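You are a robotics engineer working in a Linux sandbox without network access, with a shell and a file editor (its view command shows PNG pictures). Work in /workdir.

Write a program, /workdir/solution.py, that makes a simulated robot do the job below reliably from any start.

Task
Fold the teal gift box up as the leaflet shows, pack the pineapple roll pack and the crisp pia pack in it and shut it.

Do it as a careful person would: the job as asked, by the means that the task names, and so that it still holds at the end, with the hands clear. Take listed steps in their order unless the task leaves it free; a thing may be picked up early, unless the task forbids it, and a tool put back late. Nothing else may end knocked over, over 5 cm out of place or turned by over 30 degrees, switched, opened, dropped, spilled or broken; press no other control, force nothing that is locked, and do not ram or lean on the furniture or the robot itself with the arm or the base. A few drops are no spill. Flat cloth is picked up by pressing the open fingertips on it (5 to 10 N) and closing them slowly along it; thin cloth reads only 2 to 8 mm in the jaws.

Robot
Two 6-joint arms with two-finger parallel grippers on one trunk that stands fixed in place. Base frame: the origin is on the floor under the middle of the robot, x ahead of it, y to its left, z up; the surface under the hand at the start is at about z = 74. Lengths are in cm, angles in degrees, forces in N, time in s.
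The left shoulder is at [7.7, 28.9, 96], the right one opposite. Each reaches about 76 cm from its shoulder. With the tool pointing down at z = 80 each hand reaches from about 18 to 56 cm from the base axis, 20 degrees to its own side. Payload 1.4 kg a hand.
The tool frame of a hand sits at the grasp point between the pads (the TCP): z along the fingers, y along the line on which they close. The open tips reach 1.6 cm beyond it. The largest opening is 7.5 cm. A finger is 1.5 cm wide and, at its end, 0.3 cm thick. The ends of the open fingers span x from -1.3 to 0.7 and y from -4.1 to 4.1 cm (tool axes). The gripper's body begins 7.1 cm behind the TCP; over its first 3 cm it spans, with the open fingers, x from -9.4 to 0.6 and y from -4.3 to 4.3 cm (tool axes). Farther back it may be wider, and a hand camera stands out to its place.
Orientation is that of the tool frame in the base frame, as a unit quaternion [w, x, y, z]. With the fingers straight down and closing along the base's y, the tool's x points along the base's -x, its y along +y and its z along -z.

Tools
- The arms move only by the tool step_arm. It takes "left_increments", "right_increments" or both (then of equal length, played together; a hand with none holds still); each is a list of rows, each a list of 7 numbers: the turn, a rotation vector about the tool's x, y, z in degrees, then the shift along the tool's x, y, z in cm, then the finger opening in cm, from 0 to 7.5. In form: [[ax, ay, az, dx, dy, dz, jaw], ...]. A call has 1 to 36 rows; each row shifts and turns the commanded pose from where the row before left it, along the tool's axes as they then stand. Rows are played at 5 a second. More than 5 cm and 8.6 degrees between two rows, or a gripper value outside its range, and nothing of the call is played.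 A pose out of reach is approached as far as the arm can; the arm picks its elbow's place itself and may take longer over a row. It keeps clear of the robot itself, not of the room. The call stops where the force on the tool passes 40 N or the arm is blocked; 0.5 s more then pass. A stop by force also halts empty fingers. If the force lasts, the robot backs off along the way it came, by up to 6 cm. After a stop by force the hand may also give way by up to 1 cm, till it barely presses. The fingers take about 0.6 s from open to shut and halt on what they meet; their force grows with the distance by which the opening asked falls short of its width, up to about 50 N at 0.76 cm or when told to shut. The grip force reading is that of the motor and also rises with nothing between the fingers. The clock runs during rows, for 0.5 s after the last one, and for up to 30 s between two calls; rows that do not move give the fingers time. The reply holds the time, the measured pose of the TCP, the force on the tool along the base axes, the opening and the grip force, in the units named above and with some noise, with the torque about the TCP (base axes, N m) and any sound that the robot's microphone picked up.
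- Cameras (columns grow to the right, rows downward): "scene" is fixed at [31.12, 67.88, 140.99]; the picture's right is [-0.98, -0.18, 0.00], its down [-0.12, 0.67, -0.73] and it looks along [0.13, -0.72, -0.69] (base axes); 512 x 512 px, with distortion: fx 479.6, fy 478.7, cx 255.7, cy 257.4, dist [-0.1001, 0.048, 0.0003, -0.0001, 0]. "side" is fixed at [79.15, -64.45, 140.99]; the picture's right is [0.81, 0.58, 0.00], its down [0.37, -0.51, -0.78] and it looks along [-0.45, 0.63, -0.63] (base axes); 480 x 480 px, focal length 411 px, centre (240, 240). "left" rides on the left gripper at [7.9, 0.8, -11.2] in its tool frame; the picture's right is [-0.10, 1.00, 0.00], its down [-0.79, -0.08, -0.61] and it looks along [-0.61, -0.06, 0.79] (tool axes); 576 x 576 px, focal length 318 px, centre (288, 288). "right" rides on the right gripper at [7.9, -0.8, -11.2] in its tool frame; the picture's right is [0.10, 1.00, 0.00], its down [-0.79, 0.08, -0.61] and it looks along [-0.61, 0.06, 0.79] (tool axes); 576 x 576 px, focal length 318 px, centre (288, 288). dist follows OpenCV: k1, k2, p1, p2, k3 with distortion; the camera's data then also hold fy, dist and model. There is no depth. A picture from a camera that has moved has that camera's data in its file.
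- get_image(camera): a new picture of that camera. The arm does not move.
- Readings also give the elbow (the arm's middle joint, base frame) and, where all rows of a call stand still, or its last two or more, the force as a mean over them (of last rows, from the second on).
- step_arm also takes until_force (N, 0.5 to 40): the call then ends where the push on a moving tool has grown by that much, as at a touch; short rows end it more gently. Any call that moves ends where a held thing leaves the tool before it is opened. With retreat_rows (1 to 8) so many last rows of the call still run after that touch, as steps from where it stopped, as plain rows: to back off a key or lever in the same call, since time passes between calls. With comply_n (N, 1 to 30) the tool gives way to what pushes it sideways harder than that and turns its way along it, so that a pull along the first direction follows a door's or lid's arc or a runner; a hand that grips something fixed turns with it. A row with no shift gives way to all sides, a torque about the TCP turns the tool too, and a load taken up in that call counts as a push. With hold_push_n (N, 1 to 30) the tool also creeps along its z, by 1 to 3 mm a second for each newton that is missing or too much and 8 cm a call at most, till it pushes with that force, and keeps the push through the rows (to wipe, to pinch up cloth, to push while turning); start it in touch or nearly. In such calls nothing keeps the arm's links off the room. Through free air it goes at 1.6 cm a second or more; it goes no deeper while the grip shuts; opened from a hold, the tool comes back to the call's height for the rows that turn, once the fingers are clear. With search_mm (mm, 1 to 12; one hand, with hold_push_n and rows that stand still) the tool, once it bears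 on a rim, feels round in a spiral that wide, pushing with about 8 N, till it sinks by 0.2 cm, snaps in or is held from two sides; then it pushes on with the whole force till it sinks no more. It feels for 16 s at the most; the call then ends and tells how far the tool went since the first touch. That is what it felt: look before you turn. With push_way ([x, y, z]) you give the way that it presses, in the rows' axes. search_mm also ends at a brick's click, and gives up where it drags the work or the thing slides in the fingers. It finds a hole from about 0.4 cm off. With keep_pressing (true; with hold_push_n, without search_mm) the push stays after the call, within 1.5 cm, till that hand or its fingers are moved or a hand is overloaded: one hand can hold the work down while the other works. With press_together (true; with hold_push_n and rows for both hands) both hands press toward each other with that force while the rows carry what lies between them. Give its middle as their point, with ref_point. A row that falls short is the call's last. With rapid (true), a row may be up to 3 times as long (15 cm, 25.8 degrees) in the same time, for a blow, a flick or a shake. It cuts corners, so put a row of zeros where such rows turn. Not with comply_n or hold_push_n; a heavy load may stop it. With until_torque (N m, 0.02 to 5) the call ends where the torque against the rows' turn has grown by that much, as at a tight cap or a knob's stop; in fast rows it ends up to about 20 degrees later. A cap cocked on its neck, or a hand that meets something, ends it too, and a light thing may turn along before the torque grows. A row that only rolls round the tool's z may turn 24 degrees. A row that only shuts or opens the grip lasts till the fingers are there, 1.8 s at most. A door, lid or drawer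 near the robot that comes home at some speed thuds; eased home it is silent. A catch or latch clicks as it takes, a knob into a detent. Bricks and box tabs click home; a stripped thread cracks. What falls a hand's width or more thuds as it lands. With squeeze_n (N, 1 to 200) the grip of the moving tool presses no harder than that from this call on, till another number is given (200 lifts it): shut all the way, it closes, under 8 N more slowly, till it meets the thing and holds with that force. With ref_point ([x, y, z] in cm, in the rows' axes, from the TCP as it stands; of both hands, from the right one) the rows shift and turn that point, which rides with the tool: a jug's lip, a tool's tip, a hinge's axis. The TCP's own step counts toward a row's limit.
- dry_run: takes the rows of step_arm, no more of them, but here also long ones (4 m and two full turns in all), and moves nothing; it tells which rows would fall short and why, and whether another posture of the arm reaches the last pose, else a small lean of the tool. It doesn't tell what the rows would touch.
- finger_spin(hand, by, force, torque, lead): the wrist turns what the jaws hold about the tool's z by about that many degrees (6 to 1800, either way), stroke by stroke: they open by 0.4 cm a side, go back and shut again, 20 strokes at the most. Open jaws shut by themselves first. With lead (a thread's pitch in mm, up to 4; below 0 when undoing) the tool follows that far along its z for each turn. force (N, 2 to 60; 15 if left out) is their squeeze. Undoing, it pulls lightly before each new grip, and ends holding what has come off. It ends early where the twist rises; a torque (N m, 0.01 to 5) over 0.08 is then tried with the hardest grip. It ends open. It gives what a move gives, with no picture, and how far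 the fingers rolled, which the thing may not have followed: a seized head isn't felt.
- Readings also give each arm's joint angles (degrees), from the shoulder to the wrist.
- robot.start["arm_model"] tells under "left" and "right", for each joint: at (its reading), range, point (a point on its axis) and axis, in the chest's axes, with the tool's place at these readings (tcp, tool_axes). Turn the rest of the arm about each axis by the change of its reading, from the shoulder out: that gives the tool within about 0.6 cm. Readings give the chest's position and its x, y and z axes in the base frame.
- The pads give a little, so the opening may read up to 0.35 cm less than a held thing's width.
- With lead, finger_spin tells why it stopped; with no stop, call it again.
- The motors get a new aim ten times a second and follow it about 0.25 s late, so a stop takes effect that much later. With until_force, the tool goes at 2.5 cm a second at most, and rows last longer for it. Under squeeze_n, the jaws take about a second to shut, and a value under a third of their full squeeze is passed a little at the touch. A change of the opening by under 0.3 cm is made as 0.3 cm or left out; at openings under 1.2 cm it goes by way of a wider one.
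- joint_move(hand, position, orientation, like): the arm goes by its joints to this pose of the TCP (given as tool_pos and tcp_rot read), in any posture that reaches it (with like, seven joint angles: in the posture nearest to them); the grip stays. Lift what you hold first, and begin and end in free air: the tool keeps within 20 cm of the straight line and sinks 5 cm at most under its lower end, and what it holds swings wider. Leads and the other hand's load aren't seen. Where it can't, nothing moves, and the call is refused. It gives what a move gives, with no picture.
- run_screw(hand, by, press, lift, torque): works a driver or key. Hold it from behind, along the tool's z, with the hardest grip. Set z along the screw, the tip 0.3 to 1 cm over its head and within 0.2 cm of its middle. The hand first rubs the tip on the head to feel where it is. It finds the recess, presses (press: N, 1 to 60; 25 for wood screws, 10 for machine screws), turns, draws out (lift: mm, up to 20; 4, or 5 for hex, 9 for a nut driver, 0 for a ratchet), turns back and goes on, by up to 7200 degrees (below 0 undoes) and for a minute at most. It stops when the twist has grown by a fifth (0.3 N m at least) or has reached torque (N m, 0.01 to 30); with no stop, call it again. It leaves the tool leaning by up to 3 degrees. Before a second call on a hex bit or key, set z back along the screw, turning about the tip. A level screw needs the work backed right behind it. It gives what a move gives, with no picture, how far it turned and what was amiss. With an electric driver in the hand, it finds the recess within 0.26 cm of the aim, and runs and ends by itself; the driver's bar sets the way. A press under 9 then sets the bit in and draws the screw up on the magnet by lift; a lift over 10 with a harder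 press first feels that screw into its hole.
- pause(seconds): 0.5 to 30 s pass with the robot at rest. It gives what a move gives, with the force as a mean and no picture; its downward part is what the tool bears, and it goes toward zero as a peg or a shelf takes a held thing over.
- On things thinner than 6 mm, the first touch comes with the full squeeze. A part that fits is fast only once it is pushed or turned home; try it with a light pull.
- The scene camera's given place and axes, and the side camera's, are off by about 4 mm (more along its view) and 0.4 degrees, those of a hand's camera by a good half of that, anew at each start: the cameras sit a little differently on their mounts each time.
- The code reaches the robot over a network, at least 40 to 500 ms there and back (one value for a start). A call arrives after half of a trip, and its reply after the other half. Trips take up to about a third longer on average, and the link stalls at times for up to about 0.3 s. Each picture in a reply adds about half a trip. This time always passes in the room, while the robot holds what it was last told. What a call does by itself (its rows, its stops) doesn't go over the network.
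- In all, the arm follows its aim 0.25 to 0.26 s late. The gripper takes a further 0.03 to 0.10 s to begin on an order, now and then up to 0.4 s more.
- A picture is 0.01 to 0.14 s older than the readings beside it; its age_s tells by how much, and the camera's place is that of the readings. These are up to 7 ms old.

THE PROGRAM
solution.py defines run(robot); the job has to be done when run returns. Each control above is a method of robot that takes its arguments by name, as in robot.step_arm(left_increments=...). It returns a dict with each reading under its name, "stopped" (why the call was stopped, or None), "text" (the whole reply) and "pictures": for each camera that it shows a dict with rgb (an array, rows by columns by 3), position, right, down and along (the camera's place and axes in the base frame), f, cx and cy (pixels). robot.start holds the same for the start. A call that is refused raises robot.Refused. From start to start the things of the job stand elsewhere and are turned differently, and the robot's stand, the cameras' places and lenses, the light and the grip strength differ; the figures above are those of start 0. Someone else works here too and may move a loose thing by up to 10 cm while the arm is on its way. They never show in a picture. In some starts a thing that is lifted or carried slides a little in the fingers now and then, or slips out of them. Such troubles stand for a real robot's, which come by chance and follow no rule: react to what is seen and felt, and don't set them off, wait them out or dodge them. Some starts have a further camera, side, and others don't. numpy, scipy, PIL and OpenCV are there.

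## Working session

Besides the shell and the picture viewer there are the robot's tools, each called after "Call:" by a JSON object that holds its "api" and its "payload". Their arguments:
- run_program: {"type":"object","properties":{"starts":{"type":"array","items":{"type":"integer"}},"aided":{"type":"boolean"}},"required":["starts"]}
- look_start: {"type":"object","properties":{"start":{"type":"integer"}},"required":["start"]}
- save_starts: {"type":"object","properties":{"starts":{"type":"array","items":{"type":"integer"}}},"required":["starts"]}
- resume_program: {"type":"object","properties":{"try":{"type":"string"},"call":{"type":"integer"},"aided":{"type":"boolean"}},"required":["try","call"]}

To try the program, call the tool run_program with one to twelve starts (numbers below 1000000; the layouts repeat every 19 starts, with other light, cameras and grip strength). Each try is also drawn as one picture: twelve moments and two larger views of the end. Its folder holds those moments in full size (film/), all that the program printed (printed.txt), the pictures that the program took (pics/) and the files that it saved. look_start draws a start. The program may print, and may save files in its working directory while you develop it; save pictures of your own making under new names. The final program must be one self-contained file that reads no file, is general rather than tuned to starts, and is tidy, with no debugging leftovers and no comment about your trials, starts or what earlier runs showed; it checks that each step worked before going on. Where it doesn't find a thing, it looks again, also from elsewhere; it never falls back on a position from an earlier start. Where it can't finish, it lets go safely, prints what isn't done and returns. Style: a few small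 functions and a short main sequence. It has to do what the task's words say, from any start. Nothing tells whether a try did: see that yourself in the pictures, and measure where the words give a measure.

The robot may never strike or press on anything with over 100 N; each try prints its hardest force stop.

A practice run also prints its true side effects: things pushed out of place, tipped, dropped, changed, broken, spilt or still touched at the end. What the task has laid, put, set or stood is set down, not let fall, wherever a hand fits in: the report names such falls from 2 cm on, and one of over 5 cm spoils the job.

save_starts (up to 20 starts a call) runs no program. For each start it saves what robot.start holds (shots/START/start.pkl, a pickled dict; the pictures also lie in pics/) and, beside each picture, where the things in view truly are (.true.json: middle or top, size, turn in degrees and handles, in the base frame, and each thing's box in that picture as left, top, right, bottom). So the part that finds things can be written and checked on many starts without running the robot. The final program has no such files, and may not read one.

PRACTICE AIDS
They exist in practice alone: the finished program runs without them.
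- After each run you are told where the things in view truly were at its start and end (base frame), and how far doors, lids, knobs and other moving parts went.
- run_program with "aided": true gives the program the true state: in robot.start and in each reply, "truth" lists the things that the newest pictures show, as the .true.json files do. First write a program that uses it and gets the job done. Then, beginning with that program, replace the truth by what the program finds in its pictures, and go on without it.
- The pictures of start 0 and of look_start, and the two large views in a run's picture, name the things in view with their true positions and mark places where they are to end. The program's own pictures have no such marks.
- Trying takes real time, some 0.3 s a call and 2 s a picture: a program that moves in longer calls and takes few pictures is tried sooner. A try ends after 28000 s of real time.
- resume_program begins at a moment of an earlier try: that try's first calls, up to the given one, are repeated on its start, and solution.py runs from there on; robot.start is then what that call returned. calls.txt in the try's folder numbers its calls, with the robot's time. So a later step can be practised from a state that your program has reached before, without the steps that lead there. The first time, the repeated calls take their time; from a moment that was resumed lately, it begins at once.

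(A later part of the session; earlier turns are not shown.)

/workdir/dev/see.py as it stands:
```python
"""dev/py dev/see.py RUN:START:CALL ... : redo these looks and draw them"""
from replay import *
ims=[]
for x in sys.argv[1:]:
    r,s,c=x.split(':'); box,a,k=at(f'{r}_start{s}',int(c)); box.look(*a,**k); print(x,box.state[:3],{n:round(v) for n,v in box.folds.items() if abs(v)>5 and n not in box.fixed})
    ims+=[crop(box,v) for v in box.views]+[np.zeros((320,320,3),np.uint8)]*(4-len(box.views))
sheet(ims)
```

Call:
{"api": "run_program", "payload": {"starts": [36,37,38,39,40,41,42,43,44,45], "aided": true}}

```text
start 36: the program ran to its end; ended at 1134 s after 665 calls; force stops 0; side effects: none; picture: runs/134_start36/film.png
truly, at the start (base frame, cm): teal gift box middle [28.4, 9.0, 74.1], turned -111.0 degrees; pineapple roll pack middle [35.7, 41.0, 74.9], turned -96.0 degrees; teal gift box inside top [28.7, 8.9, 74.3], turned -111.0 degrees; crisp pia pack middle [52.5, -18.6, 74.9], turned -82.0 degrees; teal gift box left inner wall middle [34.9, 26.0, 74.1], turned to 0.0 degrees (shut 90.0, open 0.0); teal gift box left wall top middle [33.7, 22.8, 74.1], turned to 0.0 degrees (shut 90.0, open 0.0); teal gift box left outer wall middle [32.5, 19.7, 74.1], turned to -0.0 degrees (shut 90.0, open 0.0); teal gift box left front ear middle [23.9, 22.1, 74.1], turned to -0.0 degrees (shut 90.0, open 0.0); teal gift box left back ear middle [40.4, 15.8, 74.1], turned to 0.0 degrees (shut 90.0, open 0.0); teal gift box left lid wing middle [48.4, 11.5, 74.1], turned to 0.0 degrees (shut 90.0, open 0.0); teal gift box front wall middle [20.0, 12.3, 74.1], turned to 0.0 degrees (shut 90.0, open 0.0); teal gift box back wall middle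 [36.7, 5.8, 74.1], turned to -0.0 degrees (shut 90.0, open 0.0); teal gift box lid middle [44.9, 2.7, 74.1], turned to -0.0 degrees (shut 90.0, open 0.0); teal gift box right front ear middle [16.3, 2.3, 74.1], turned to -0.0 degrees (shut 90.0, open 0.0); teal gift box right outer wall middle [24.3, -1.6, 74.1], turned to -0.0 degrees (shut 90.0, open 0.0); teal gift box tuck flap middle [52.8, -0.3, 74.1], turned to -0.0 degrees (shut 90.0, open 0.0)
truly, at the end (base frame, cm): teal gift box right wall top middle [44.8, -11.2, 80.3], turned to 82.5 degrees (shut 90.0, open 0.0); teal gift box right outer wall middle [44.8, -11.6, 77.2], turned to 89.6 degrees (shut 90.0, open 0.0); teal gift box right lid wing middle [44.7, -10.3, 77.8], turned to 93.8 degrees (shut 90.0, open 0.0); teal gift box right inner wall middle [44.8, -10.8, 77.3], turned to 96.8 degrees (shut 90.0, open 0.0); teal gift box left wall top middle [44.0, 4.8, 80.3], turned to 83.8 degrees (shut 90.0, open 0.0); teal gift box lid middle [44.4, -3.2, 80.0], turned to 91.0 degrees (shut 90.0, open 0.0); teal gift box front wall middle [38.4, -3.5, 77.2], turned to 89.2 degrees (shut 90.0, open 0.0); teal gift box left outer wall middle [43.9, 5.1, 77.2], turned to 89.6 degrees (shut 90.0, open 0.0); teal gift box left inner wall middle [44.0, 4.4, 77.3], turned to 95.5 degrees (shut 90.0, open 0.0); teal gift box back wall middle [50.2, -2.9, 77.2], turned to 91.2 degrees (shut 90.0, open 0.0)
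truly, parts that move: teal gift box left inner wall turns from 90 (shut) to 0 (open) degrees: 0 at the start, 0 to 109.3 on the way, 95.5 at the end; teal gift box left wall top turns from 90 (shut) to 0 (open) degrees: 0 at the start, 0 to 98.3 on the way, 83.8 at the end; teal gift box left outer wall turns from 90 (shut) to 0 (open) degrees: -0 at the start, -0 to 90.4 on the way, 89.6 at the end; teal gift box left front ear turns from 90 (shut) to 0 (open) degrees: -0 at the start, -25.6 to 157 on the way, 89.5 at the end; teal gift box left back ear turns from 90 (shut) to 0 (open) degrees: 0 at the start, -23.4 to 157.7 on the way, 89.5 at the end; teal gift box left lid wing turns from 90 (shut) to 0 (open) degrees: 0 at the start, -0.1 to 172 on the way, 98.4 at the end; teal gift box front wall turns from 90 (shut) to 0 (open) degrees: 0 at the start, 0 to 147.2 on the way, 89.2 at the end; teal gift box back wall turns from 90 (shut) to 0 (open) degrees: -0 at the start, -0 to 146.1 on the way, 91.2 at the end

start 37: the program ran to its end; ended at 1110 s after 694 calls; force stops 0; side effects: none; picture: runs/134_start37/film.png
truly, at the start (base frame, cm): teal gift box middle [28.0, 8.9, 74.1], turned -68.0 degrees; pineapple roll pack middle [30.9, 32.3, 74.9], turned 137.0 degrees; teal gift box inside top [28.4, 9.1, 74.3], turned -68.0 degrees; crisp pia pack middle [21.3, -30.7, 74.9], turned 106.0 degrees; teal gift box right front ear middle [23.9, -4.2, 74.1], turned to -0.0 degrees (shut 90.0, open 0.0); teal gift box right outer wall middle [32.4, -1.6, 74.1], turned to -0.0 degrees (shut 90.0, open 0.0); teal gift box right wall top middle [33.6, -4.7, 74.1], turned to 0.0 degrees (shut 90.0, open 0.0); teal gift box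 left back ear middle [32.1, 22.1, 74.1], turned to 0.0 degrees (shut 90.0, open 0.0); teal gift box right inner wall middle [34.9, -7.8, 74.1], turned to 0.0 degrees (shut 90.0, open 0.0); teal gift box left lid wing middle [40.9, 24.5, 74.1], turned to 0.0 degrees (shut 90.0, open 0.0); teal gift box left outer wall middle [23.6, 19.5, 74.1], turned to -0.0 degrees (shut 90.0, open 0.0); teal gift box left wall top middle [22.4, 22.6, 74.1], turned to 0.0 degrees (shut 90.0, open 0.0); teal gift box front wall middle [19.8, 5.5, 74.1], turned to 0.0 degrees (shut 90.0, open 0.0); teal gift box back wall middle [36.3, 12.4, 74.1], turned to -0.0 degrees (shut 90.0, open 0.0); teal gift box left inner wall middle [21.1, 25.7, 74.1], turned to 0.0 degrees (shut 90.0, open 0.0); teal gift box lid middle [44.4, 15.7, 74.1], turned to -0.0 degrees (shut 90.0, open 0.0)
truly, at the end (base frame, cm): teal gift box right wall top middle [42.6, -8.3, 80.3], turned to 87.9 degrees (shut 90.0, open 0.0); teal gift box left wall top middle [42.3, 7.7, 80.3], turned to 85.9 degrees (shut 90.0, open 0.0); teal gift box right outer wall middle [42.6, -8.6, 77.2], turned to 89.5 degrees (shut 90.0, open 0.0); teal gift box left outer wall middle [42.3, 8.1, 77.2], turned to 89.6 degrees (shut 90.0, open 0.0); teal gift box right inner wall middle [42.6, -7.9, 77.3], turned to 91.4 degrees (shut 90.0, open 0.0); teal gift box right lid wing middle [42.6, -7.3, 77.8], turned to 94.1 degrees (shut 90.0, open 0.0); teal gift box left inner wall middle [42.3, 7.3, 77.3], turned to 93.4 degrees (shut 90.0, open 0.0); teal gift box left lid wing middle [42.3, 6.8, 77.8], turned to 93.8 degrees (shut 90.0, open 0.0); teal gift box lid middle [42.5, -0.3, 80.0], turned to 91.1 degrees (shut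 90.0, open 0.0); teal gift box front wall middle [36.5, -0.4, 77.2], turned to 89.2 degrees (shut 90.0, open 0.0)
truly, parts that move: teal gift box right front ear turns from 90 (shut) to 0 (open) degrees: -0 at the start, -25.5 to 150.8 on the way, 89.5 at the end; teal gift box right outer wall turns from 90 (shut) to 0 (open) degrees: -0 at the start, -0.1 to 90.4 on the way, 89.5 at the end; teal gift box right wall top turns from 90 (shut) to 0 (open) degrees: 0 at the start, 0 to 98.3 on the way, 87.9 at the end; teal gift box left back ear turns from 90 (shut) to 0 (open) degrees: 0 at the start, -25.1 to 160.9 on the way, 89.8 at the end; teal gift box right inner wall turns from 90 (shut) to 0 (open) degrees: 0 at the start, 0 to 98.6 on the way, 91.4 at the end; teal gift box left lid wing turns from 90 (shut) to 0 (open) degrees: 0 at the start, 0 to 172 on the way, 93.8 at the end; teal gift box left outer wall turns from 90 (shut) to 0 (open) degrees: -0 at the start, -0.1 to 90.4 on the way, 89.6 at the end; teal gift box left wall top turns from 90 (shut) to 0 (open) degrees: 0 at the start, 0 to 98.7 on the way, 85.9 at the end

start 38: the program ran to its end; ended at 1004 s after 636 calls; force stops 0; side effects: none; picture: runs/134_start38/film.png
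truly, at the start (base frame, cm): teal gift box middle [40.6, -2.6, 74.1], turned -77.0 degrees; pineapple roll pack middle [43.1, 26.3, 74.9], turned -55.0 degrees; teal gift box inside top [41.0, -2.5, 74.3], turned -77.0 degrees; crisp pia pack middle [38.5, -33.0, 74.9], turned 35.0 degrees; teal gift box right front ear middle [34.4, -14.9, 74.1], turned to -0.0 degrees (shut 90.0, open 0.0); teal gift box right inner wall middle [44.6, -20.3, 74.1], turned to 0.0 degrees (shut 90.0, open 0.0); teal gift box right wall top middle [43.9, -17.0, 74.1], turned to 0.0 degrees (shut 90.0, open 0.0); teal gift box right outer wall middle [43.1, -13.7, 74.1], turned to -0.0 degrees (shut 90.0, open 0.0); teal gift box front wall middle [31.9, -4.6, 74.1], turned to 0.0 degrees (shut 90.0, open 0.0); teal gift box right back ear middle [51.6, -11.0, 74.1], turned to 0.0 degrees (shut 90.0, open 0.0); teal gift box back wall middle [49.4, -0.6, 74.1], turned to -0.0 degrees (shut 90.0, open 0.0); teal gift box left front ear middle [29.7, 5.8, 74.1], turned to -0.0 degrees (shut 90.0, open 0.0); teal gift box right lid wing middle [60.1, -7.9, 74.1], turned to 0.0 degrees (shut 90.0, open 0.0); teal gift box left outer wall middle [38.1, 8.5, 74.1], turned to -0.0 degrees (shut 90.0, open 0.0); teal gift box left wall top middle [37.3, 11.8, 74.1], turned to 0.0 degrees (shut 90.0, open 0.0); teal gift box lid middle [57.9, 1.3, 74.1], turned to -0.0 degrees (shut 90.0, open 0.0)
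truly, at the end (base frame, cm): teal gift box right wall top middle [43.5, -9.3, 80.3], turned to 85.3 degrees (shut 90.0, open 0.0); teal gift box left wall top middle [42.8, 6.7, 80.3], turned to 89.7 degrees (shut 90.0, open 0.0); teal gift box right outer wall middle [43.5, -9.6, 77.2], turned to 89.6 degrees (shut 90.0, open 0.0); teal gift box right lid wing middle [43.5, -8.4, 77.8], turned to 91.2 degrees (shut 90.0, open 0.0); teal gift box right inner wall middle [43.5, -8.9, 77.3], turned to 94.0 degrees (shut 90.0, open 0.0); teal gift box left outer wall middle [42.8, 7.1, 77.2], turned to 89.5 degrees (shut 90.0, open 0.0); teal gift box left lid wing middle [42.9, 5.8, 77.8], turned to 92.0 degrees (shut 90.0, open 0.0); teal gift box left inner wall middle [42.9, 6.4, 77.3], turned to 89.6 degrees (shut 90.0, open 0.0); teal gift box lid middle [43.2, -1.3, 80.0], turned to 91.1 degrees (shut 90.0, open 0.0); teal gift box front wall middle [37.2, -1.5, 77.2], turned to 89.2 degrees (shut 90.0, open 0.0); teal gift box back wall middle [49.0, -1.0, 77.2], turned to 91.2 degrees (shut 90.0, open 0.0)
truly, parts that move: teal gift box right front ear turns from 90 (shut) to 0 (open) degrees: -0 at the start, -26.2 to 153.1 on the way, 89.5 at the end; teal gift box right inner wall turns from 90 (shut) to 0 (open) degrees: 0 at the start, 0 to 95.2 on the way, 94 at the end; teal gift box right wall top turns from 90 (shut) to 0 (open) degrees: 0 at the start, 0 to 99.1 on the way, 85.3 at the end; teal gift box right outer wall turns from 90 (shut) to 0 (open) degrees: -0 at the start, -0.4 to 90.4 on the way, 89.6 at the end; teal gift box front wall turns from 90 (shut) to 0 (open) degrees: 0 at the start, 0 to 147.4 on the way, 89.2 at the end;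 teal gift box right back ear turns from 90 (shut) to 0 (open) degrees: 0 at the start, -23.4 to 157.5 on the way, 89.7 at the end; teal gift box back wall turns from 90 (shut) to 0 (open) degrees: -0 at the start, -0 to 146.6 on the way, 91.2 at the end; teal gift box left front ear turns from 90 (shut) to 0 (open) degrees: -0 at the start, -26.5 to 155.2 on the way, 89.5 at the end

start 39: the program ran to its end; ended at 1175 s after 689 calls; force stops 0; side effects: none; picture: runs/134_start39/film.png
truly, at the start (base frame, cm): teal gift box middle [39.1, 0.4, 74.1], turned -118.0 degrees; pineapple roll pack middle [50.3, 37.1, 74.9], turned -175.0 degrees; teal gift box inside top [39.4, 0.2, 74.3], turned -118.0 degrees; crisp pia pack middle [29.6, -30.7, 74.9], turned 137.0 degrees; teal gift box left front ear middle [36.2, 13.9, 74.1], turned to -0.0 degrees (shut 90.0, open 0.0); teal gift box left wall top middle [46.0, 13.4, 74.1], turned to 0.0 degrees (shut 90.0, open 0.0); teal gift box left outer wall middle [44.4, 10.4, 74.1], turned to -0.0 degrees (shut 90.0, open 0.0); teal gift box left inner wall middle [47.6, 16.4, 74.1], turned to 0.0 degrees (shut 90.0, open 0.0); teal gift box front wall middle [31.2, 4.5, 74.1], turned to 0.0 degrees (shut 90.0, open 0.0); teal gift box right inner wall middle [30.6, -15.6, 74.1], turned to 0.0 degrees (shut 90.0, open 0.0); teal gift box right wall top middle [32.1, -12.7, 74.1], turned to 0.0 degrees (shut 90.0, open 0.0); teal gift box right outer wall middle [33.7, -9.7, 74.1], turned to -0.0 degrees (shut 90.0, open 0.0); teal gift box right front ear middle [26.3, -4.9, 74.1], turned to -0.0 degrees (shut 90.0, open 0.0); teal gift box left back ear middle [51.8, 5.6, 74.1],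 turned to 0.0 degrees (shut 90.0, open 0.0); teal gift box right back ear middle [41.9, -13.2, 74.1], turned to 0.0 degrees (shut 90.0, open 0.0); teal gift box back wall middle [47.0, -3.8, 74.1], turned to -0.0 degrees (shut 90.0, open 0.0)
truly, at the end (base frame, cm): teal gift box middle [41.5, 0.1, 74.1], turned -89.0 degrees; pineapple roll pack middle [42.1, 0.6, 75.2], turned -179.0 degrees; teal gift box inside top [41.9, 0.1, 74.3], turned -89.0 degrees; crisp pia pack middle [42.1, 0.1, 77.0], turned -179.0 degrees; teal gift box right lid wing middle [43.2, -6.9, 84.9], turned to 93.9 degrees (shut 90.0, open 0.0); teal gift box left lid wing middle [42.9, 7.3, 84.9], turned to 92.0 degrees (shut 90.0, open 0.0); teal gift box right wall top middle [41.7, -7.9, 80.3], turned to 83.8 degrees (shut 90.0, open 0.0); teal gift box left wall top middle [41.3, 8.1, 80.3], turned to 84.7 degrees (shut 90.0, open 0.0); teal gift box tuck flap middle [40.5, 0.1, 90.7], turned to 74.0 degrees (shut 90.0, open 0.0); teal gift box right outer wall middle [41.7, -8.2, 77.2], turned to 89.6 degrees (shut 90.0, open 0.0); teal gift box right inner wall middle [41.7, -7.5, 77.3], turned to 95.5 degrees (shut 90.0, open 0.0); teal gift box left outer wall middle [41.3, 8.5, 77.2], turned to 89.6 degrees (shut 90.0, open 0.0); teal gift box left inner wall middle [41.3, 7.8, 77.3], turned to 94.6 degrees (shut 90.0, open 0.0); teal gift box lid middle [45.2, 0.2, 85.6], turned to 20.5 degrees (shut 90.0, open 0.0); teal gift box front wall middle [35.5, 0.0, 77.2], turned to 89.5 degrees (shut 90.0, open 0.0); teal gift box back wall middle [47.3, 0.3, 77.2], turned to 90.8 degrees (shut 90.0, open 0.0)
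truly, parts that move: teal gift box left front ear turns from 90 (shut) to 0 (open) degrees: -0 at the start, -26 to 151.4 on the way, 89.5 at the end; teal gift box left wall top turns from 90 (shut) to 0 (open) degrees: 0 at the start, 0 to 98.1 on the way, 84.7 at the end; teal gift box left outer wall turns from 90 (shut) to 0 (open) degrees: -0 at the start, -0.2 to 90.4 on the way, 89.6 at the end; teal gift box left inner wall turns from 90 (shut) to 0 (open) degrees: 0 at the start, 0 to 109 on the way, 94.6 at the end; teal gift box front wall turns from 90 (shut) to 0 (open) degrees: 0 at the start, 0 to 147.3 on the way, 89.5 at the end; teal gift box right inner wall turns from 90 (shut) to 0 (open) degrees: 0 at the start, 0 to 96.8 on the way, 95.5 at the end; teal gift box right wall top turns from 90 (shut) to 0 (open) degrees: 0 at the start, 0 to 99.3 on the way, 83.8 at the end; teal gift box right outer wall turns from 90 (shut) to 0 (open) degrees: -0 at the start, -0.1 to 90.4 on the way, 89.6 at the end
Trouble while trying to shut the lid: the tuck flap has slipped from the finger
Trouble while trying to shut the lid: the tuck flap is not between the fingers
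Trouble while trying to shut the lid: the tuck flap is not between the fingers
STOP in close_box could not shut the lid

start 40: the program ran to its end; ended at 1127 s after 729 calls; force stops 1, the hardest at 40 N; side effects: none; picture: runs/134_start40/film.png
truly, at the start (base frame, cm): teal gift box middle [33.9, 9.9, 74.1], turned -100.0 degrees; pineapple roll pack middle [54.3, 34.4, 74.9], turned 66.0 degrees; teal gift box inside top [34.3, 9.9, 74.3], turned -100.0 degrees; crisp pia pack middle [30.1, -18.4, 74.9], turned -28.0 degrees; teal gift box right inner wall middle [30.7, -7.9, 74.1], turned to 0.0 degrees (shut 90.0, open 0.0); teal gift box right wall top middle [31.3, -4.6, 74.1], turned to 0.0 degrees (shut 90.0, open 0.0); teal gift box right outer wall middle [31.9, -1.3, 74.1], turned to -0.0 degrees (shut 90.0, open 0.0); teal gift box right back ear middle [40.7, -2.1, 74.1], turned to 0.0 degrees (shut 90.0, open 0.0); teal gift box right front ear middle [23.3, 1.0, 74.1], turned to -0.0 degrees (shut 90.0, open 0.0); teal gift box right lid wing middle [49.8, -2.5, 74.1], turned to 0.0 degrees (shut 90.0, open 0.0); teal gift box back wall middle [42.7, 8.3, 74.1], turned to -0.0 degrees (shut 90.0, open 0.0); teal gift box front wall middle [25.1, 11.5, 74.1], turned to 0.0 degrees (shut 90.0, open 0.0); teal gift box lid middle [51.4, 6.8, 74.1], turned to -0.0 degrees (shut 90.0, open 0.0); teal gift box left outer wall middle [35.9, 21.1, 74.1], turned to -0.0 degrees (shut 90.0, open 0.0); teal gift box left back ear middle [44.4, 18.8, 74.1], turned to 0.0 degrees (shut 90.0, open 0.0); teal gift box left front ear middle [27.1, 21.9, 74.1], turned to -0.0 degrees (shut 90.0, open 0.0)
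truly, at the end (base frame, cm): teal gift box right wall top middle [42.7, -7.9, 80.3], turned to 86.6 degrees (shut 90.0, open 0.0); teal gift box left wall top middle [41.6, 8.1, 80.3], turned to 86.8 degrees (shut 90.0, open 0.0); teal gift box right outer wall middle [42.7, -8.3, 77.2], turned to 89.6 degrees (shut 90.0, open 0.0); teal gift box right lid wing middle [42.6, -7.1, 77.8], turned to 91.3 degrees (shut 90.0, open 0.0); teal gift box right inner wall middle [42.7, -7.6, 77.3], turned to 92.7 degrees (shut 90.0, open 0.0); teal gift box left outer wall middle [41.6, 8.4, 77.2], turned to 89.6 degrees (shut 90.0, open 0.0); teal gift box left lid wing middle [41.7, 7.2, 77.8], turned to 91.3 degrees (shut 90.0, open 0.0); teal gift box left inner wall middle [41.7, 7.7, 77.3], turned to 92.6 degrees (shut 90.0, open 0.0); teal gift box lid middle [42.2, 0.1, 80.0], turned to 91.1 degrees (shut 90.0, open 0.0); teal gift box front wall middle [36.2, -0.3, 77.2], turned to 89.2 degrees (shut 90.0, open 0.0); teal gift box back wall middle [48.0, 0.4, 77.2], turned to 91.2 degrees (shut 90.0, open 0.0)
truly, parts that move: teal gift box right inner wall turns from 90 (shut) to 0 (open) degrees: 0 at the start, 0 to 109 on the way, 92.7 at the end; teal gift box right wall top turns from 90 (shut) to 0 (open) degrees: 0 at the start, 0 to 98.3 on the way, 86.6 at the end; teal gift box right outer wall turns from 90 (shut) to 0 (open) degrees: -0 at the start, -0.1 to 90.4 on the way, 89.6 at the end; teal gift box right back ear turns from 90 (shut) to 0 (open) degrees: 0 at the start, -22.6 to 159.3 on the way, 89.5 at the end; teal gift box right front ear turns from 90 (shut) to 0 (open) degrees: -0 at the start, -25.7 to 154.9 on the way, 89.5 at the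 end; teal gift box right lid wing turns from 90 (shut) to 0 (open) degrees: 0 at the start, -4.6 to 172 on the way, 91.3 at the end; teal gift box back wall turns from 90 (shut) to 0 (open) degrees: -0 at the start, -0.1 to 146.3 on the way, 91.2 at the end; teal gift box front wall turns from 90 (shut) to 0 (open) degrees: 0 at the start, 0 to 147.2 on the way, 89.2 at the end
Trouble while trying to lift the front flap: stopped in row 2 (right hand): the force on the tool passed its limit at 40 N (the readings are from after the stop); the commanded pose is now the measured one

start 41: the program ran to its end; ended at 171 s after 137 calls; force stops 0; side effects: none; picture: runs/134_start41/film.png
truly, at the start (base frame, cm): teal gift box middle [37.6, -14.7, 74.1], turned -78.0 degrees; pineapple roll pack middle [49.4, 26.7, 74.9], turned -61.0 degrees; teal gift box inside top [38.0, -14.6, 74.3], turned -78.0 degrees; crisp pia pack middle [59.5, -35.0, 74.9], turned -114.0 degrees; teal gift box right front ear middle [31.1, -26.8, 74.1], turned to -0.0 degrees (shut 90.0, open 0.0); teal gift box right outer wall middle [39.9, -25.8, 74.1], turned to -0.0 degrees (shut 90.0, open 0.0); teal gift box right wall top middle [40.6, -29.1, 74.1], turned to 0.0 degrees (shut 90.0, open 0.0); teal gift box right inner wall middle [41.3, -32.4, 74.1], turned to 0.0 degrees (shut 90.0, open 0.0); teal gift box front wall middle [28.9, -16.5, 74.1], turned to 0.0 degrees (shut 90.0, open 0.0); teal gift box right back ear middle [48.4, -23.2, 74.1], turned to 0.0 degrees (shut 90.0, open 0.0); teal gift box back wall middle [46.4, -12.8, 74.1], turned to -0.0 degrees (shut 90.0, open 0.0); teal gift box left front ear middle [26.8, -6.1, 74.1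], turned to -0.0 degrees (shut 90.0, open 0.0); teal gift box left outer wall middle [35.3, -3.5, 74.1], turned to -0.0 degrees (shut 90.0, open 0.0); teal gift box right lid wing middle [57.0, -20.3, 74.1], turned to 0.0 degrees (shut 90.0, open 0.0); teal gift box left wall top middle [34.6, -0.2, 74.1], turned to 0.0 degrees (shut 90.0, open 0.0); teal gift box left back ear middle [44.1, -2.5, 74.1], turned to 0.0 degrees (shut 90.0, open 0.0)
truly, at the end (base frame, cm): teal gift box middle [37.6, -14.7, 74.1], turned -78.0 degrees; pineapple roll pack middle [37.8, 39.4, 74.9], turned 1.0 degrees; teal gift box inside top [38.0, -14.6, 74.3], turned -78.0 degrees; crisp pia pack middle [37.5, -39.7, 74.9], turned 180.0 degrees; teal gift box right front ear middle [31.1, -26.8, 74.1], turned to -0.0 degrees (shut 90.0, open 0.0); teal gift box right outer wall middle [39.9, -25.8, 74.1], turned to -0.0 degrees (shut 90.0, open 0.0); teal gift box right wall top middle [40.6, -29.1, 74.1], turned to 0.0 degrees (shut 90.0, open 0.0); teal gift box right inner wall middle [41.3, -32.4, 74.1], turned to 0.0 degrees (shut 90.0, open 0.0); teal gift box front wall middle [28.9, -16.5, 74.1], turned to 0.0 degrees (shut 90.0, open 0.0); teal gift box right back ear middle [48.4, -23.2, 74.1], turned to 0.0 degrees (shut 90.0, open 0.0); teal gift box back wall middle [46.4, -12.8, 74.1], turned to -0.0 degrees (shut 90.0, open 0.0); teal gift box left front ear middle [26.8, -6.1, 74.1], turned to -0.0 degrees (shut 90.0, open 0.0); teal gift box left inner wall middle [33.9, 3.1, 74.1], turned to 0.0 degrees (shut 90.0, open 0.0); teal gift box left outer wall middle [35.3, -3.5, 74.1], turned to -0.0 degrees (shut 90.0, open 0.0); teal gift box right lid wing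 middle [57.0, -20.3, 74.1], turned to 0.0 degrees (shut 90.0, open 0.0); teal gift box left back ear middle [44.1, -2.5, 74.1], turned to 0.0 degrees (shut 90.0, open 0.0)
truly, parts that move: teal gift box right front ear turns from 90 (shut) to 0 (open) degrees: -0 at the start, -0 to -0 on the way, -0 at the end; teal gift box right outer wall turns from 90 (shut) to 0 (open) degrees: -0 at the start, -0 to -0 on the way, -0 at the end; teal gift box right wall top turns from 90 (shut) to 0 (open) degrees: 0 at the start, 0 to 0 on the way, 0 at the end; teal gift box right inner wall turns from 90 (shut) to 0 (open) degrees: 0 at the start, 0 to 0 on the way, 0 at the end; teal gift box front wall turns from 90 (shut) to 0 (open) degrees: 0 at the start, 0 to 0 on the way, 0 at the end; teal gift box right back ear turns from 90 (shut) to 0 (open) degrees: 0 at the start, 0 to 0 on the way, 0 at the end; teal gift box back wall turns from 90 (shut) to 0 (open) degrees: -0 at the start, -0 to -0 on the way, -0 at the end; teal gift box left front ear turns from 90 (shut) to 0 (open) degrees: -0 at the start, -0 to -0 on the way, -0 at the end
Trouble while trying to lift the front flap: the arm fell short by 1.2 cm and 1.0 degrees
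Trouble while trying to lift the front flap: the arm fell short by 1.1 cm and 1.0 degrees
Trouble while trying to lift the front flap: the arm fell short by 1.0 cm and 1.0 degrees
Trouble while trying to lift the front flap: the arm fell short by 1.3 cm and 1.0 degrees
Trouble while trying to lift the front flap: the arm fell short by 1.0 cm and 1.0 degrees
Trouble while trying to lift the front flap: the arm fell short by 1.0 cm and 1.0 degrees
STOP in set_up could not lift the front flap

start 42: the program ran to its end; ended at 1105 s after 655 calls; force stops 0; side effects: none; picture: runs/134_start42/film.png
truly, at the start (base frame, cm): teal gift box middle [29.0, -3.9, 74.1], turned -126.0 degrees; pineapple roll pack middle [30.8, 30.5, 74.9], turned -60.0 degrees; teal gift box inside top [29.3, -4.2, 74.3], turned -126.0 degrees; crisp pia pack middle [27.9, -35.3, 74.9], turned -145.0 degrees; teal gift box left front ear middle [28.2, 9.9, 74.1], turned to -0.0 degrees (shut 90.0, open 0.0); teal gift box front wall middle [21.8, 1.4, 74.1], turned to 0.0 degrees (shut 90.0, open 0.0); teal gift box left outer wall middle [35.8, 5.3, 74.1], turned to -0.0 degrees (shut 90.0, open 0.0); teal gift box right back ear middle [29.8, -17.7, 74.1], turned to 0.0 degrees (shut 90.0, open 0.0); teal gift box left wall top middle [37.8, 8.0, 74.1], turned to 0.0 degrees (shut 90.0, open 0.0); teal gift box right outer wall middle [22.2, -13.1, 74.1], turned to -0.0 degrees (shut 90.0, open 0.0); teal gift box back wall middle [36.2, -9.2, 74.1], turned to -0.0 degrees (shut 90.0, open 0.0); teal gift box right wall top middle [20.2, -15.8, 74.1], turned to 0.0 degrees (shut 90.0, open 0.0); teal gift box left inner wall middle [39.8, 10.7, 74.1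], turned to 0.0 degrees (shut 90.0, open 0.0); teal gift box right lid wing middle [37.8, -22.1, 74.1], turned to 0.0 degrees (shut 90.0, open 0.0); teal gift box right inner wall middle [18.3, -18.5, 74.1], turned to 0.0 degrees (shut 90.0, open 0.0); teal gift box lid middle [43.3, -14.5, 74.1], turned to -0.0 degrees (shut 90.0, open 0.0)
truly, at the end (base frame, cm): teal gift box right wall top middle [41.9, -8.2, 80.2], turned to 90.6 degrees (shut 90.0, open 0.0); teal gift box left wall top middle [41.0, 7.8, 80.2], turned to 91.4 degrees (shut 90.0, open 0.0); teal gift box right outer wall middle [41.9, -8.5, 77.2], turned to 89.5 degrees (shut 90.0, open 0.0); teal gift box left outer wall middle [41.0, 8.1, 77.2], turned to 89.6 degrees (shut 90.0, open 0.0); teal gift box right lid wing middle [41.9, -7.3, 77.8], turned to 92.4 degrees (shut 90.0, open 0.0); teal gift box right inner wall middle [41.9, -7.8, 77.2], turned to 88.7 degrees (shut 90.0, open 0.0); teal gift box left lid wing middle [41.1, 6.9, 77.8], turned to 93.1 degrees (shut 90.0, open 0.0); teal gift box left inner wall middle [41.0, 7.4, 77.2], turned to 88.0 degrees (shut 90.0, open 0.0); teal gift box lid middle [41.5, -0.2, 80.0], turned to 91.0 degrees (shut 90.0, open 0.0); teal gift box front wall middle [35.5, -0.5, 77.2], turned to 89.2 degrees (shut 90.0, open 0.0); teal gift box back wall middle [47.3, 0.1, 77.2], turned to 91.2 degrees (shut 90.0, open 0.0); gift box leaflet middle [70.3, -5.1, 87.3], turned -89.0 degrees
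truly, parts that move: teal gift box left front ear turns from 90 (shut) to 0 (open) degrees: -0 at the start, -27 to 155.7 on the way, 89.5 at the end; teal gift box front wall turns from 90 (shut) to 0 (open) degrees: 0 at the start, 0 to 147.6 on the way, 89.2 at the end; teal gift box left outer wall turns from 90 (shut) to 0 (open) degrees: -0 at the start, -0.1 to 90.4 on the way, 89.6 at the end; teal gift box right back ear turns from 90 (shut) to 0 (open) degrees: 0 at the start, -23.4 to 161.1 on the way, 89.7 at the end; teal gift box left wall top turns from 90 (shut) to 0 (open) degrees: 0 at the start, 0 to 98.4 on the way, 91.4 at the end; teal gift box right outer wall turns from 90 (shut) to 0 (open) degrees: -0 at the start, -0.1 to 90.4 on the way, 89.5 at the end; teal gift box back wall turns from 90 (shut) to 0 (open) degrees: -0 at the start, -0.1 to 146.8 on the way, 91.2 at the end; teal gift box right wall top turns from 90 (shut) to 0 (open) degrees: 0 at the start, 0 to 99.2 on the way, 90.6 at the end

start 43: the program ran to its end; ended at 1181 s after 701 calls; force stops 0; side effects: none; picture: runs/134_start43/film.png
truly, at the start (base frame, cm): teal gift box middle [31.3, 11.2, 74.1], turned -72.0 degrees; pineapple roll pack middle [36.8, 38.0, 74.9], turned 74.0 degrees; teal gift box inside top [31.7, 11.4, 74.3], turned -72.0 degrees; crisp pia pack middle [31.4, -27.5, 74.9], turned -92.0 degrees; teal gift box left back ear middle [36.4, 24.1, 74.1], turned to 0.0 degrees (shut 90.0, open 0.0); teal gift box left outer wall middle [27.8, 22.1, 74.1], turned to -0.0 degrees (shut 90.0, open 0.0); teal gift box left wall top middle [26.7, 25.3, 74.1], turned to 0.0 degrees (shut 90.0, open 0.0); teal gift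 box left lid wing middle [45.3, 25.8, 74.1], turned to 0.0 degrees (shut 90.0, open 0.0); teal gift box left inner wall middle [25.7, 28.4, 74.1], turned to 0.0 degrees (shut 90.0, open 0.0); teal gift box back wall middle [39.9, 14.1, 74.1], turned to -0.0 degrees (shut 90.0, open 0.0); teal gift box lid middle [48.2, 16.8, 74.1], turned to -0.0 degrees (shut 90.0, open 0.0); teal gift box left front ear middle [19.6, 18.5, 74.1], turned to -0.0 degrees (shut 90.0, open 0.0); teal gift box front wall middle [22.9, 8.4, 74.1], turned to 0.0 degrees (shut 90.0, open 0.0); teal gift box tuck flap middle [56.2, 19.5, 74.1], turned to -0.0 degrees (shut 90.0, open 0.0); teal gift box right back ear middle [43.1, 3.9, 74.1], turned to 0.0 degrees (shut 90.0, open 0.0); teal gift box right lid wing middle [51.3, 7.9, 74.1], turned to 0.0 degrees (shut 90.0, open 0.0)
truly, at the end (base frame, cm): teal gift box right wall top middle [43.7, -8.6, 80.3], turned to 87.2 degrees (shut 90.0, open 0.0); teal gift box left wall top middle [42.4, 7.4, 80.3], turned to 86.6 degrees (shut 90.0, open 0.0); teal gift box right outer wall middle [43.8, -8.9, 77.2], turned to 89.6 degrees (shut 90.0, open 0.0); teal gift box left outer wall middle [42.4, 7.8, 77.2], turned to 89.6 degrees (shut 90.0, open 0.0); teal gift box right inner wall middle [43.7, -8.2, 77.3], turned to 92.1 degrees (shut 90.0, open 0.0); teal gift box right lid wing middle [43.7, -7.6, 77.8], turned to 94.9 degrees (shut 90.0, open 0.0); teal gift box left inner wall middle [42.4, 7.0, 77.3], turned to 92.7 degrees (shut 90.0, open 0.0); teal gift box left lid wing middle [42.5, 6.4, 77.8], turned to 96.2 degrees (shut 90.0, open 0.0); teal gift box lid middle [43.1, -0.6, 80.0], turned to 91.1 degrees (shut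 90.0, open 0.0); teal gift box front wall middle [37.1, -1.1, 77.2], turned to 89.2 degrees (shut 90.0, open 0.0); teal gift box back wall middle [48.9, -0.1, 77.2], turned to 91.2 degrees (shut 90.0, open 0.0)
truly, parts that move: teal gift box left back ear turns from 90 (shut) to 0 (open) degrees: 0 at the start, -25 to 161.4 on the way, 89.5 at the end; teal gift box left outer wall turns from 90 (shut) to 0 (open) degrees: -0 at the start, -0.1 to 90.4 on the way, 89.6 at the end; teal gift box left wall top turns from 90 (shut) to 0 (open) degrees: 0 at the start, 0 to 97.7 on the way, 86.6 at the end; teal gift box left lid wing turns from 90 (shut) to 0 (open) degrees: 0 at the start, 0 to 172 on the way, 96.2 at the end; teal gift box left inner wall turns from 90 (shut) to 0 (open) degrees: 0 at the start, 0 to 109.5 on the way, 92.7 at the end; teal gift box back wall turns from 90 (shut) to 0 (open) degrees: -0 at the start, -0 to 146.7 on the way, 91.2 at the end; teal gift box lid turns from 90 (shut) to 0 (open) degrees: -0 at the start, -1.7 to 91.1 on the way, 91.1 at the end; teal gift box left front ear turns from 90 (shut) to 0 (open) degrees: -0 at the start, -24.4 to 152.5 on the way, 89.5 at the end

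start 44: the program ran to its end; ended at 1151 s after 705 calls; force stops 0; side effects: none; picture: runs/134_start44/film.png
truly, at the start (base frame, cm): teal gift box middle [41.7, -7.7, 74.1], turned -83.0 degrees; pineapple roll pack middle [47.8, 19.1, 74.9], turned 153.0 degrees; teal gift box inside top [42.1, -7.7, 74.3], turned -83.0 degrees; crisp pia pack middle [57.2, -32.4, 74.9], turned -55.0 degrees; teal gift box right inner wall middle [43.9, -25.7, 74.1], turned to 0.0 degrees (shut 90.0, open 0.0); teal gift box left inner wall middle [39.6, 10.3, 74.1], turned to 0.0 degrees (shut 90.0, open 0.0); teal gift box right wall top middle [43.5, -22.4, 74.1], turned to 0.0 degrees (shut 90.0, open 0.0); teal gift box right front ear middle [34.2, -19.3, 74.1], turned to -0.0 degrees (shut 90.0, open 0.0)
truly, at the end (base frame, cm): teal gift box right wall top middle [42.5, -9.3, 80.3], turned to 87.4 degrees (shut 90.0, open 0.0); teal gift box left wall top middle [42.7, 6.8, 80.3], turned to 87.5 degrees (shut 90.0, open 0.0); teal gift box right outer wall middle [42.5, -9.6, 77.2], turned to 89.6 degrees (shut 90.0, open 0.0); teal gift box right lid wing middle [42.6, -8.3, 77.8], turned to 93.3 degrees (shut 90.0, open 0.0); teal gift box right inner wall middle [42.5, -8.9, 77.3], turned to 91.9 degrees (shut 90.0, open 0.0); teal gift box left outer wall middle [42.7, 7.1, 77.2], turned to 89.5 degrees (shut 90.0, open 0.0); teal gift box left inner wall middle [42.7, 6.4, 77.3], turned to 91.8 degrees (shut 90.0, open 0.0); teal gift box left lid wing middle [42.7, 5.7, 77.8], turned to 96.2 degrees (shut 90.0, open 0.0); teal gift box lid middle [42.6, -1.3, 80.0], turned to 91.1 degrees (shut 90.0, open 0.0); teal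 gift box front wall middle [36.7, -1.2, 77.2], turned to 89.2 degrees (shut 90.0, open 0.0); teal gift box back wall middle [48.4, -1.3, 77.2], turned to 91.2 degrees (shut 90.0, open 0.0)
truly, parts that move: teal gift box right inner wall turns from 90 (shut) to 0 (open) degrees: 0 at the start, 0 to 108.9 on the way, 91.9 at the end; teal gift box left inner wall turns from 90 (shut) to 0 (open) degrees: 0 at the start, 0 to 107.3 on the way, 91.8 at the end; teal gift box right wall top turns from 90 (shut) to 0 (open) degrees: 0 at the start, 0 to 99 on the way, 87.4 at the end; teal gift box right front ear turns from 90 (shut) to 0 (open) degrees: -0 at the start, -25.7 to 154.2 on the way, 89.5 at the end; teal gift box right outer wall turns from 90 (shut) to 0 (open) degrees: -0 at the start, -0.1 to 90.4 on the way, 89.6 at the end; teal gift box front wall turns from 90 (shut) to 0 (open) degrees: 0 at the start, 0 to 146.3 on the way, 89.2 at the end; teal gift box left wall top turns from 90 (shut) to 0 (open) degrees: 0 at the start, 0 to 98.2 on the way, 87.5 at the end; teal gift box right back ear turns from 90 (shut) to 0 (open) degrees: 0 at the start, -23.7 to 161.8 on the way, 89.6 at the end
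Trouble while trying to latch the left side: the side is not between the fingers

start 45: the program ran to its end; ended at 1304 s after 664 calls; force stops 0; side effects: none; picture: runs/134_start45/film.png
truly, at the start (base frame, cm): teal gift box middle [48.2, 6.4, 74.1], turned -158.0 degrees; pineapple roll pack middle [41.9, 35.2, 74.9], turned -12.0 degrees; teal gift box inside top [48.4, 6.1, 74.3], turned -158.0 degrees; crisp pia pack middle [41.4, -30.1, 74.9], turned 67.0 degrees; teal gift box right front ear middle [35.1, 10.6, 74.1], turned to -0.0 degrees (shut 90.0, open 0.0); teal gift box right inner wall middle [31.5, -0.5, 74.1], turned to 0.0 degrees (shut 90.0, open 0.0); teal gift box front wall middle [44.8, 14.7, 74.1], turned to 0.0 degrees (shut 90.0, open 0.0); teal gift box right back ear middle [41.8, -5.8, 74.1], turned to 0.0 degrees (shut 90.0, open 0.0); teal gift box right wall top middle [34.5, 0.8, 74.1], turned to 0.0 degrees (shut 90.0, open 0.0); teal gift box right outer wall middle [37.7, 2.1, 74.1], turned to -0.0 degrees (shut 90.0, open 0.0); teal gift box right lid wing middle [46.3, -13.7, 74.1], turned to 0.0 degrees (shut 90.0, open 0.0); teal gift box left front ear middle [54.7, 18.6, 74.1], turned to -0.0 degrees (shut 90.0, open 0.0); teal gift box back wall middle [51.6, -1.9, 74.1], turned to -0.0 degrees (shut 90.0, open 0.0); teal gift box lid middle [55.0, -10.0, 74.1], turned to -0.0 degrees (shut 90.0, open 0.0); teal gift box left outer wall middle [58.8, 10.8, 74.1], turned to -0.0 degrees (shut 90.0, open 0.0); teal gift box left wall top middle [61.9, 12.0, 74.1], turned to 0.0 degrees (shut 90.0, open 0.0)
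truly, at the end (base frame, cm): teal gift box left wall top middle [42.2, 8.6, 80.3], turned to 88.4 degrees (shut 90.0, open 0.0); teal gift box right wall top middle [44.4, -7.3, 80.3], turned to 88.3 degrees (shut 90.0, open 0.0); teal gift box left outer wall middle [42.2, 8.9, 77.2], turned to 89.5 degrees (shut 90.0, open 0.0); teal gift box left inner wall middle [42.3, 8.2, 77.3], turned to 90.9 degrees (shut 90.0, open 0.0); teal gift box left lid wing middle [42.4, 7.6, 77.8], turned to 94.4 degrees (shut 90.0, open 0.0); teal gift box right outer wall middle [44.4, -7.7, 77.2], turned to 89.5 degrees (shut 90.0, open 0.0); teal gift box right lid wing middle [44.3, -6.3, 77.8], turned to 94.3 degrees (shut 90.0, open 0.0); teal gift box right inner wall middle [44.3, -7.0, 77.3], turned to 91.0 degrees (shut 90.0, open 0.0); teal gift box lid middle [43.3, 0.6, 80.0], turned to 91.1 degrees (shut 90.0, open 0.0); teal gift box front wall middle [37.4, -0.2, 77.2], turned to 89.2 degrees (shut 90.0, open 0.0); teal gift box tuck flap middle [37.7, -0.1, 77.1], turned to 88.5 degrees (shut 90.0, open 0.0); teal gift box back wall middle [49.1, 1.4, 77.2], turned to 91.2 degrees (shut 90.0, open 0.0)
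truly, parts that move: teal gift box right front ear turns from 90 (shut) to 0 (open) degrees: -0 at the start, -27.5 to 157.8 on the way, 89.5 at the end; teal gift box right inner wall turns from 90 (shut) to 0 (open) degrees: 0 at the start, 0 to 106.5 on the way, 91 at the end; teal gift box front wall turns from 90 (shut) to 0 (open) degrees: 0 at the start, 0 to 147.1 on the way, 89.2 at the end; teal gift box right back ear turns from 90 (shut) to 0 (open) degrees: 0 at the start, -23.4 to 157.6 on the way, 89.5 at the end; teal gift box right wall top turns from 90 (shut) to 0 (open) degrees: 0 at the start, 0 to 98.7 on the way, 88.3 at the end; teal gift box right outer wall turns from 90 (shut) to 0 (open) degrees: -0 at the start, -0.1 to 90.4 on the way, 89.5 at the end; teal gift box right lid wing turns from 90 (shut) to 0 (open) degrees: 0 at the start, -5.3 to 172 on the way, 94.3 at the end; teal gift box left front ear turns from 90 (shut) to 0 (open) degrees: -0 at the start, -25.4 to 150.6 on the way, 89.5 at the end
```

```bash
cd /workdir; dev/lc 134 39; grep -E '^[!#]' runs/134_start41/log.txt | sed -n '/pry\|lever/p' | head -3 | cut -c1-330; sed -n '/^def lift_flaps/,/^def raise_walls/p' dev/job.py
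```

```text
--- 134_start39
== close_box after call 595 t=1008.9
#596 catch_tuck [42.5 0.1 0.9] tk=4/1
#605 hold_tuck [42.6 0. 1.3] tk=4.
#620 guide_tuck [43. -0.2 4.3] lid=15. tk=116.
#627 guide_tuck [43. -0.2 4.1] lid=24. tk=119?/123
#634 back_up [42.5 -0.3 3.8] lid=27. tk=118/122
#641 guide_tuck [42.5 -0.3 3.9] lid=50/43 tk=116/124
#651 close_box [41.2 -0.4 1.3] lid=48/23 tk=-54?/74
#655 catch_tuck [41.2 -0.4 1.2] lid=48/23 tk=-54/74
#668 close_box [41.1 -0.5 1.3] lid=49/23 tk=-21?/74
#672 catch_tuck [41.1 -0.5 1.3] lid=49/23 tk=-21/74
#686 close_box [41.2 -0.5 1.3] lid=22. tk=26/74
== STOP could not shut the lid
! #84 pry>lever:227 None ['left hand out of reach, approached as far as the arm can: row 14 (row 14: the arm would meet the other arm; short by 1.2 cm and 1.0 degrees)']
! #86 pry>back_off:71 None ['left hand out of reach, approached as far as the arm can: row 2 (row 2: the arm would meet the other arm; short by 2.9 cm and 0.0 degrees)']
#89 pry_front>pry:237 [ 37.6 -14.3  11.8] d[ 0.   0.4 -0.2] q0.88
def lift_flaps(box, left, right):
    """Get every panel that has to be taken hold of off the table."""
    def lift(box, *hands):
        pry(box, left, 'left wing', (18.3, 12.35), EY, 0, 30, 38, .65)
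        lift_back(box, *hands)

    insist(box, 'lift the back wall', lambda: box['back'] > 30, lift, left, right)
    carry(box, left, 35.7)
    pry_front(box)
    for hand in right, left:
        pry(box, hand, hand.side + ' inner', (1, 20.9 * hand.sign), hand.sign * EY, 0, 15, 42, .75)


def twist_wall(box, hand, wall, grip, bend, least, leave):
    """Take a wall by its ear and hold it bent far over, until it stays standing."""
    ear = f'{hand.side} {wall} ear'

    def at(angle, out=0., sink=0., bent=None):
        bent = np.interp(angle, (40, 90, 157), (bend, 0, -22)) if bent is None else bent
        return moved(pose @ panel_pose(ear, {wall: angle, ear: bent}) @ moved(grip, y=hand.sign * out), z=-sink)

    def near(out):
        return hand_at(apply(at(max(box[wall], 27), out, bent=box[ear]), TIP), at(first)[:3, :3])

    pose, first = box.pose, max(box[wall], 41)
    hand.move(moved(at(75, 6), z=4), moved(near(3.5), z=2), jaw=2.6, squeeze=200, rest=3)
    box.look()
    pose = box.pose
    hand.move(near(3.5), step=1)
    hand.settle(.2, 2)
    hand.move(near(0), step=1)
    hand.settle(.3, 1)
    for dwell in 20, 30, 30:
        clamp(hand, ear, 30)
        hand.move(*[at(angle, sink=.2) for angle in np.linspace(first, 157, 14)], push=-3 * EZ)
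        hand.settle(.2, 1)
        box.robot.pause(seconds=dwell)
        first = least + 2
        hand.move(*[at(angle, sink=.2) for angle in np.linspace(157, first, 8)[1:]], push=-EZ)
        hand.move(at(first), jaw=3.2, rest=4)
        box.look({wall: first, f'left {wall} ear': -10, f'right {wall} ear': -10})
        if box[wall] > least:
            break
    hand.grip(0, 30)
    hand.move(at(leave, sink=.2, bent=-5), push=-3 * EZ, step=1)
    hand.grip(2.6)
    hand.move(at(leave, 4, bent=-5), moved(at(leave, 6, bent=-5), z=5))
    withdraw(hand)
    box.look({wall: leave})


def raise_walls(box, left, right):
```

```bash
cd /workdir && dev/py dev/see.py 134:39:641 134:39:651 134:39:686
```

```text
134:39:641 [42.48 -0.27  3.93] {'lid': 50, 'tuck': 116, 'left wing': 92, 'right wing': 95}
134:39:651 [41.16 -0.39  1.3 ] {'lid': 48, 'tuck': -54, 'left wing': 92, 'right wing': 95}
134:39:686 [41.2  -0.46  1.26] {'lid': 22, 'tuck': 26, 'left wing': 92, 'right wing': 99}
```

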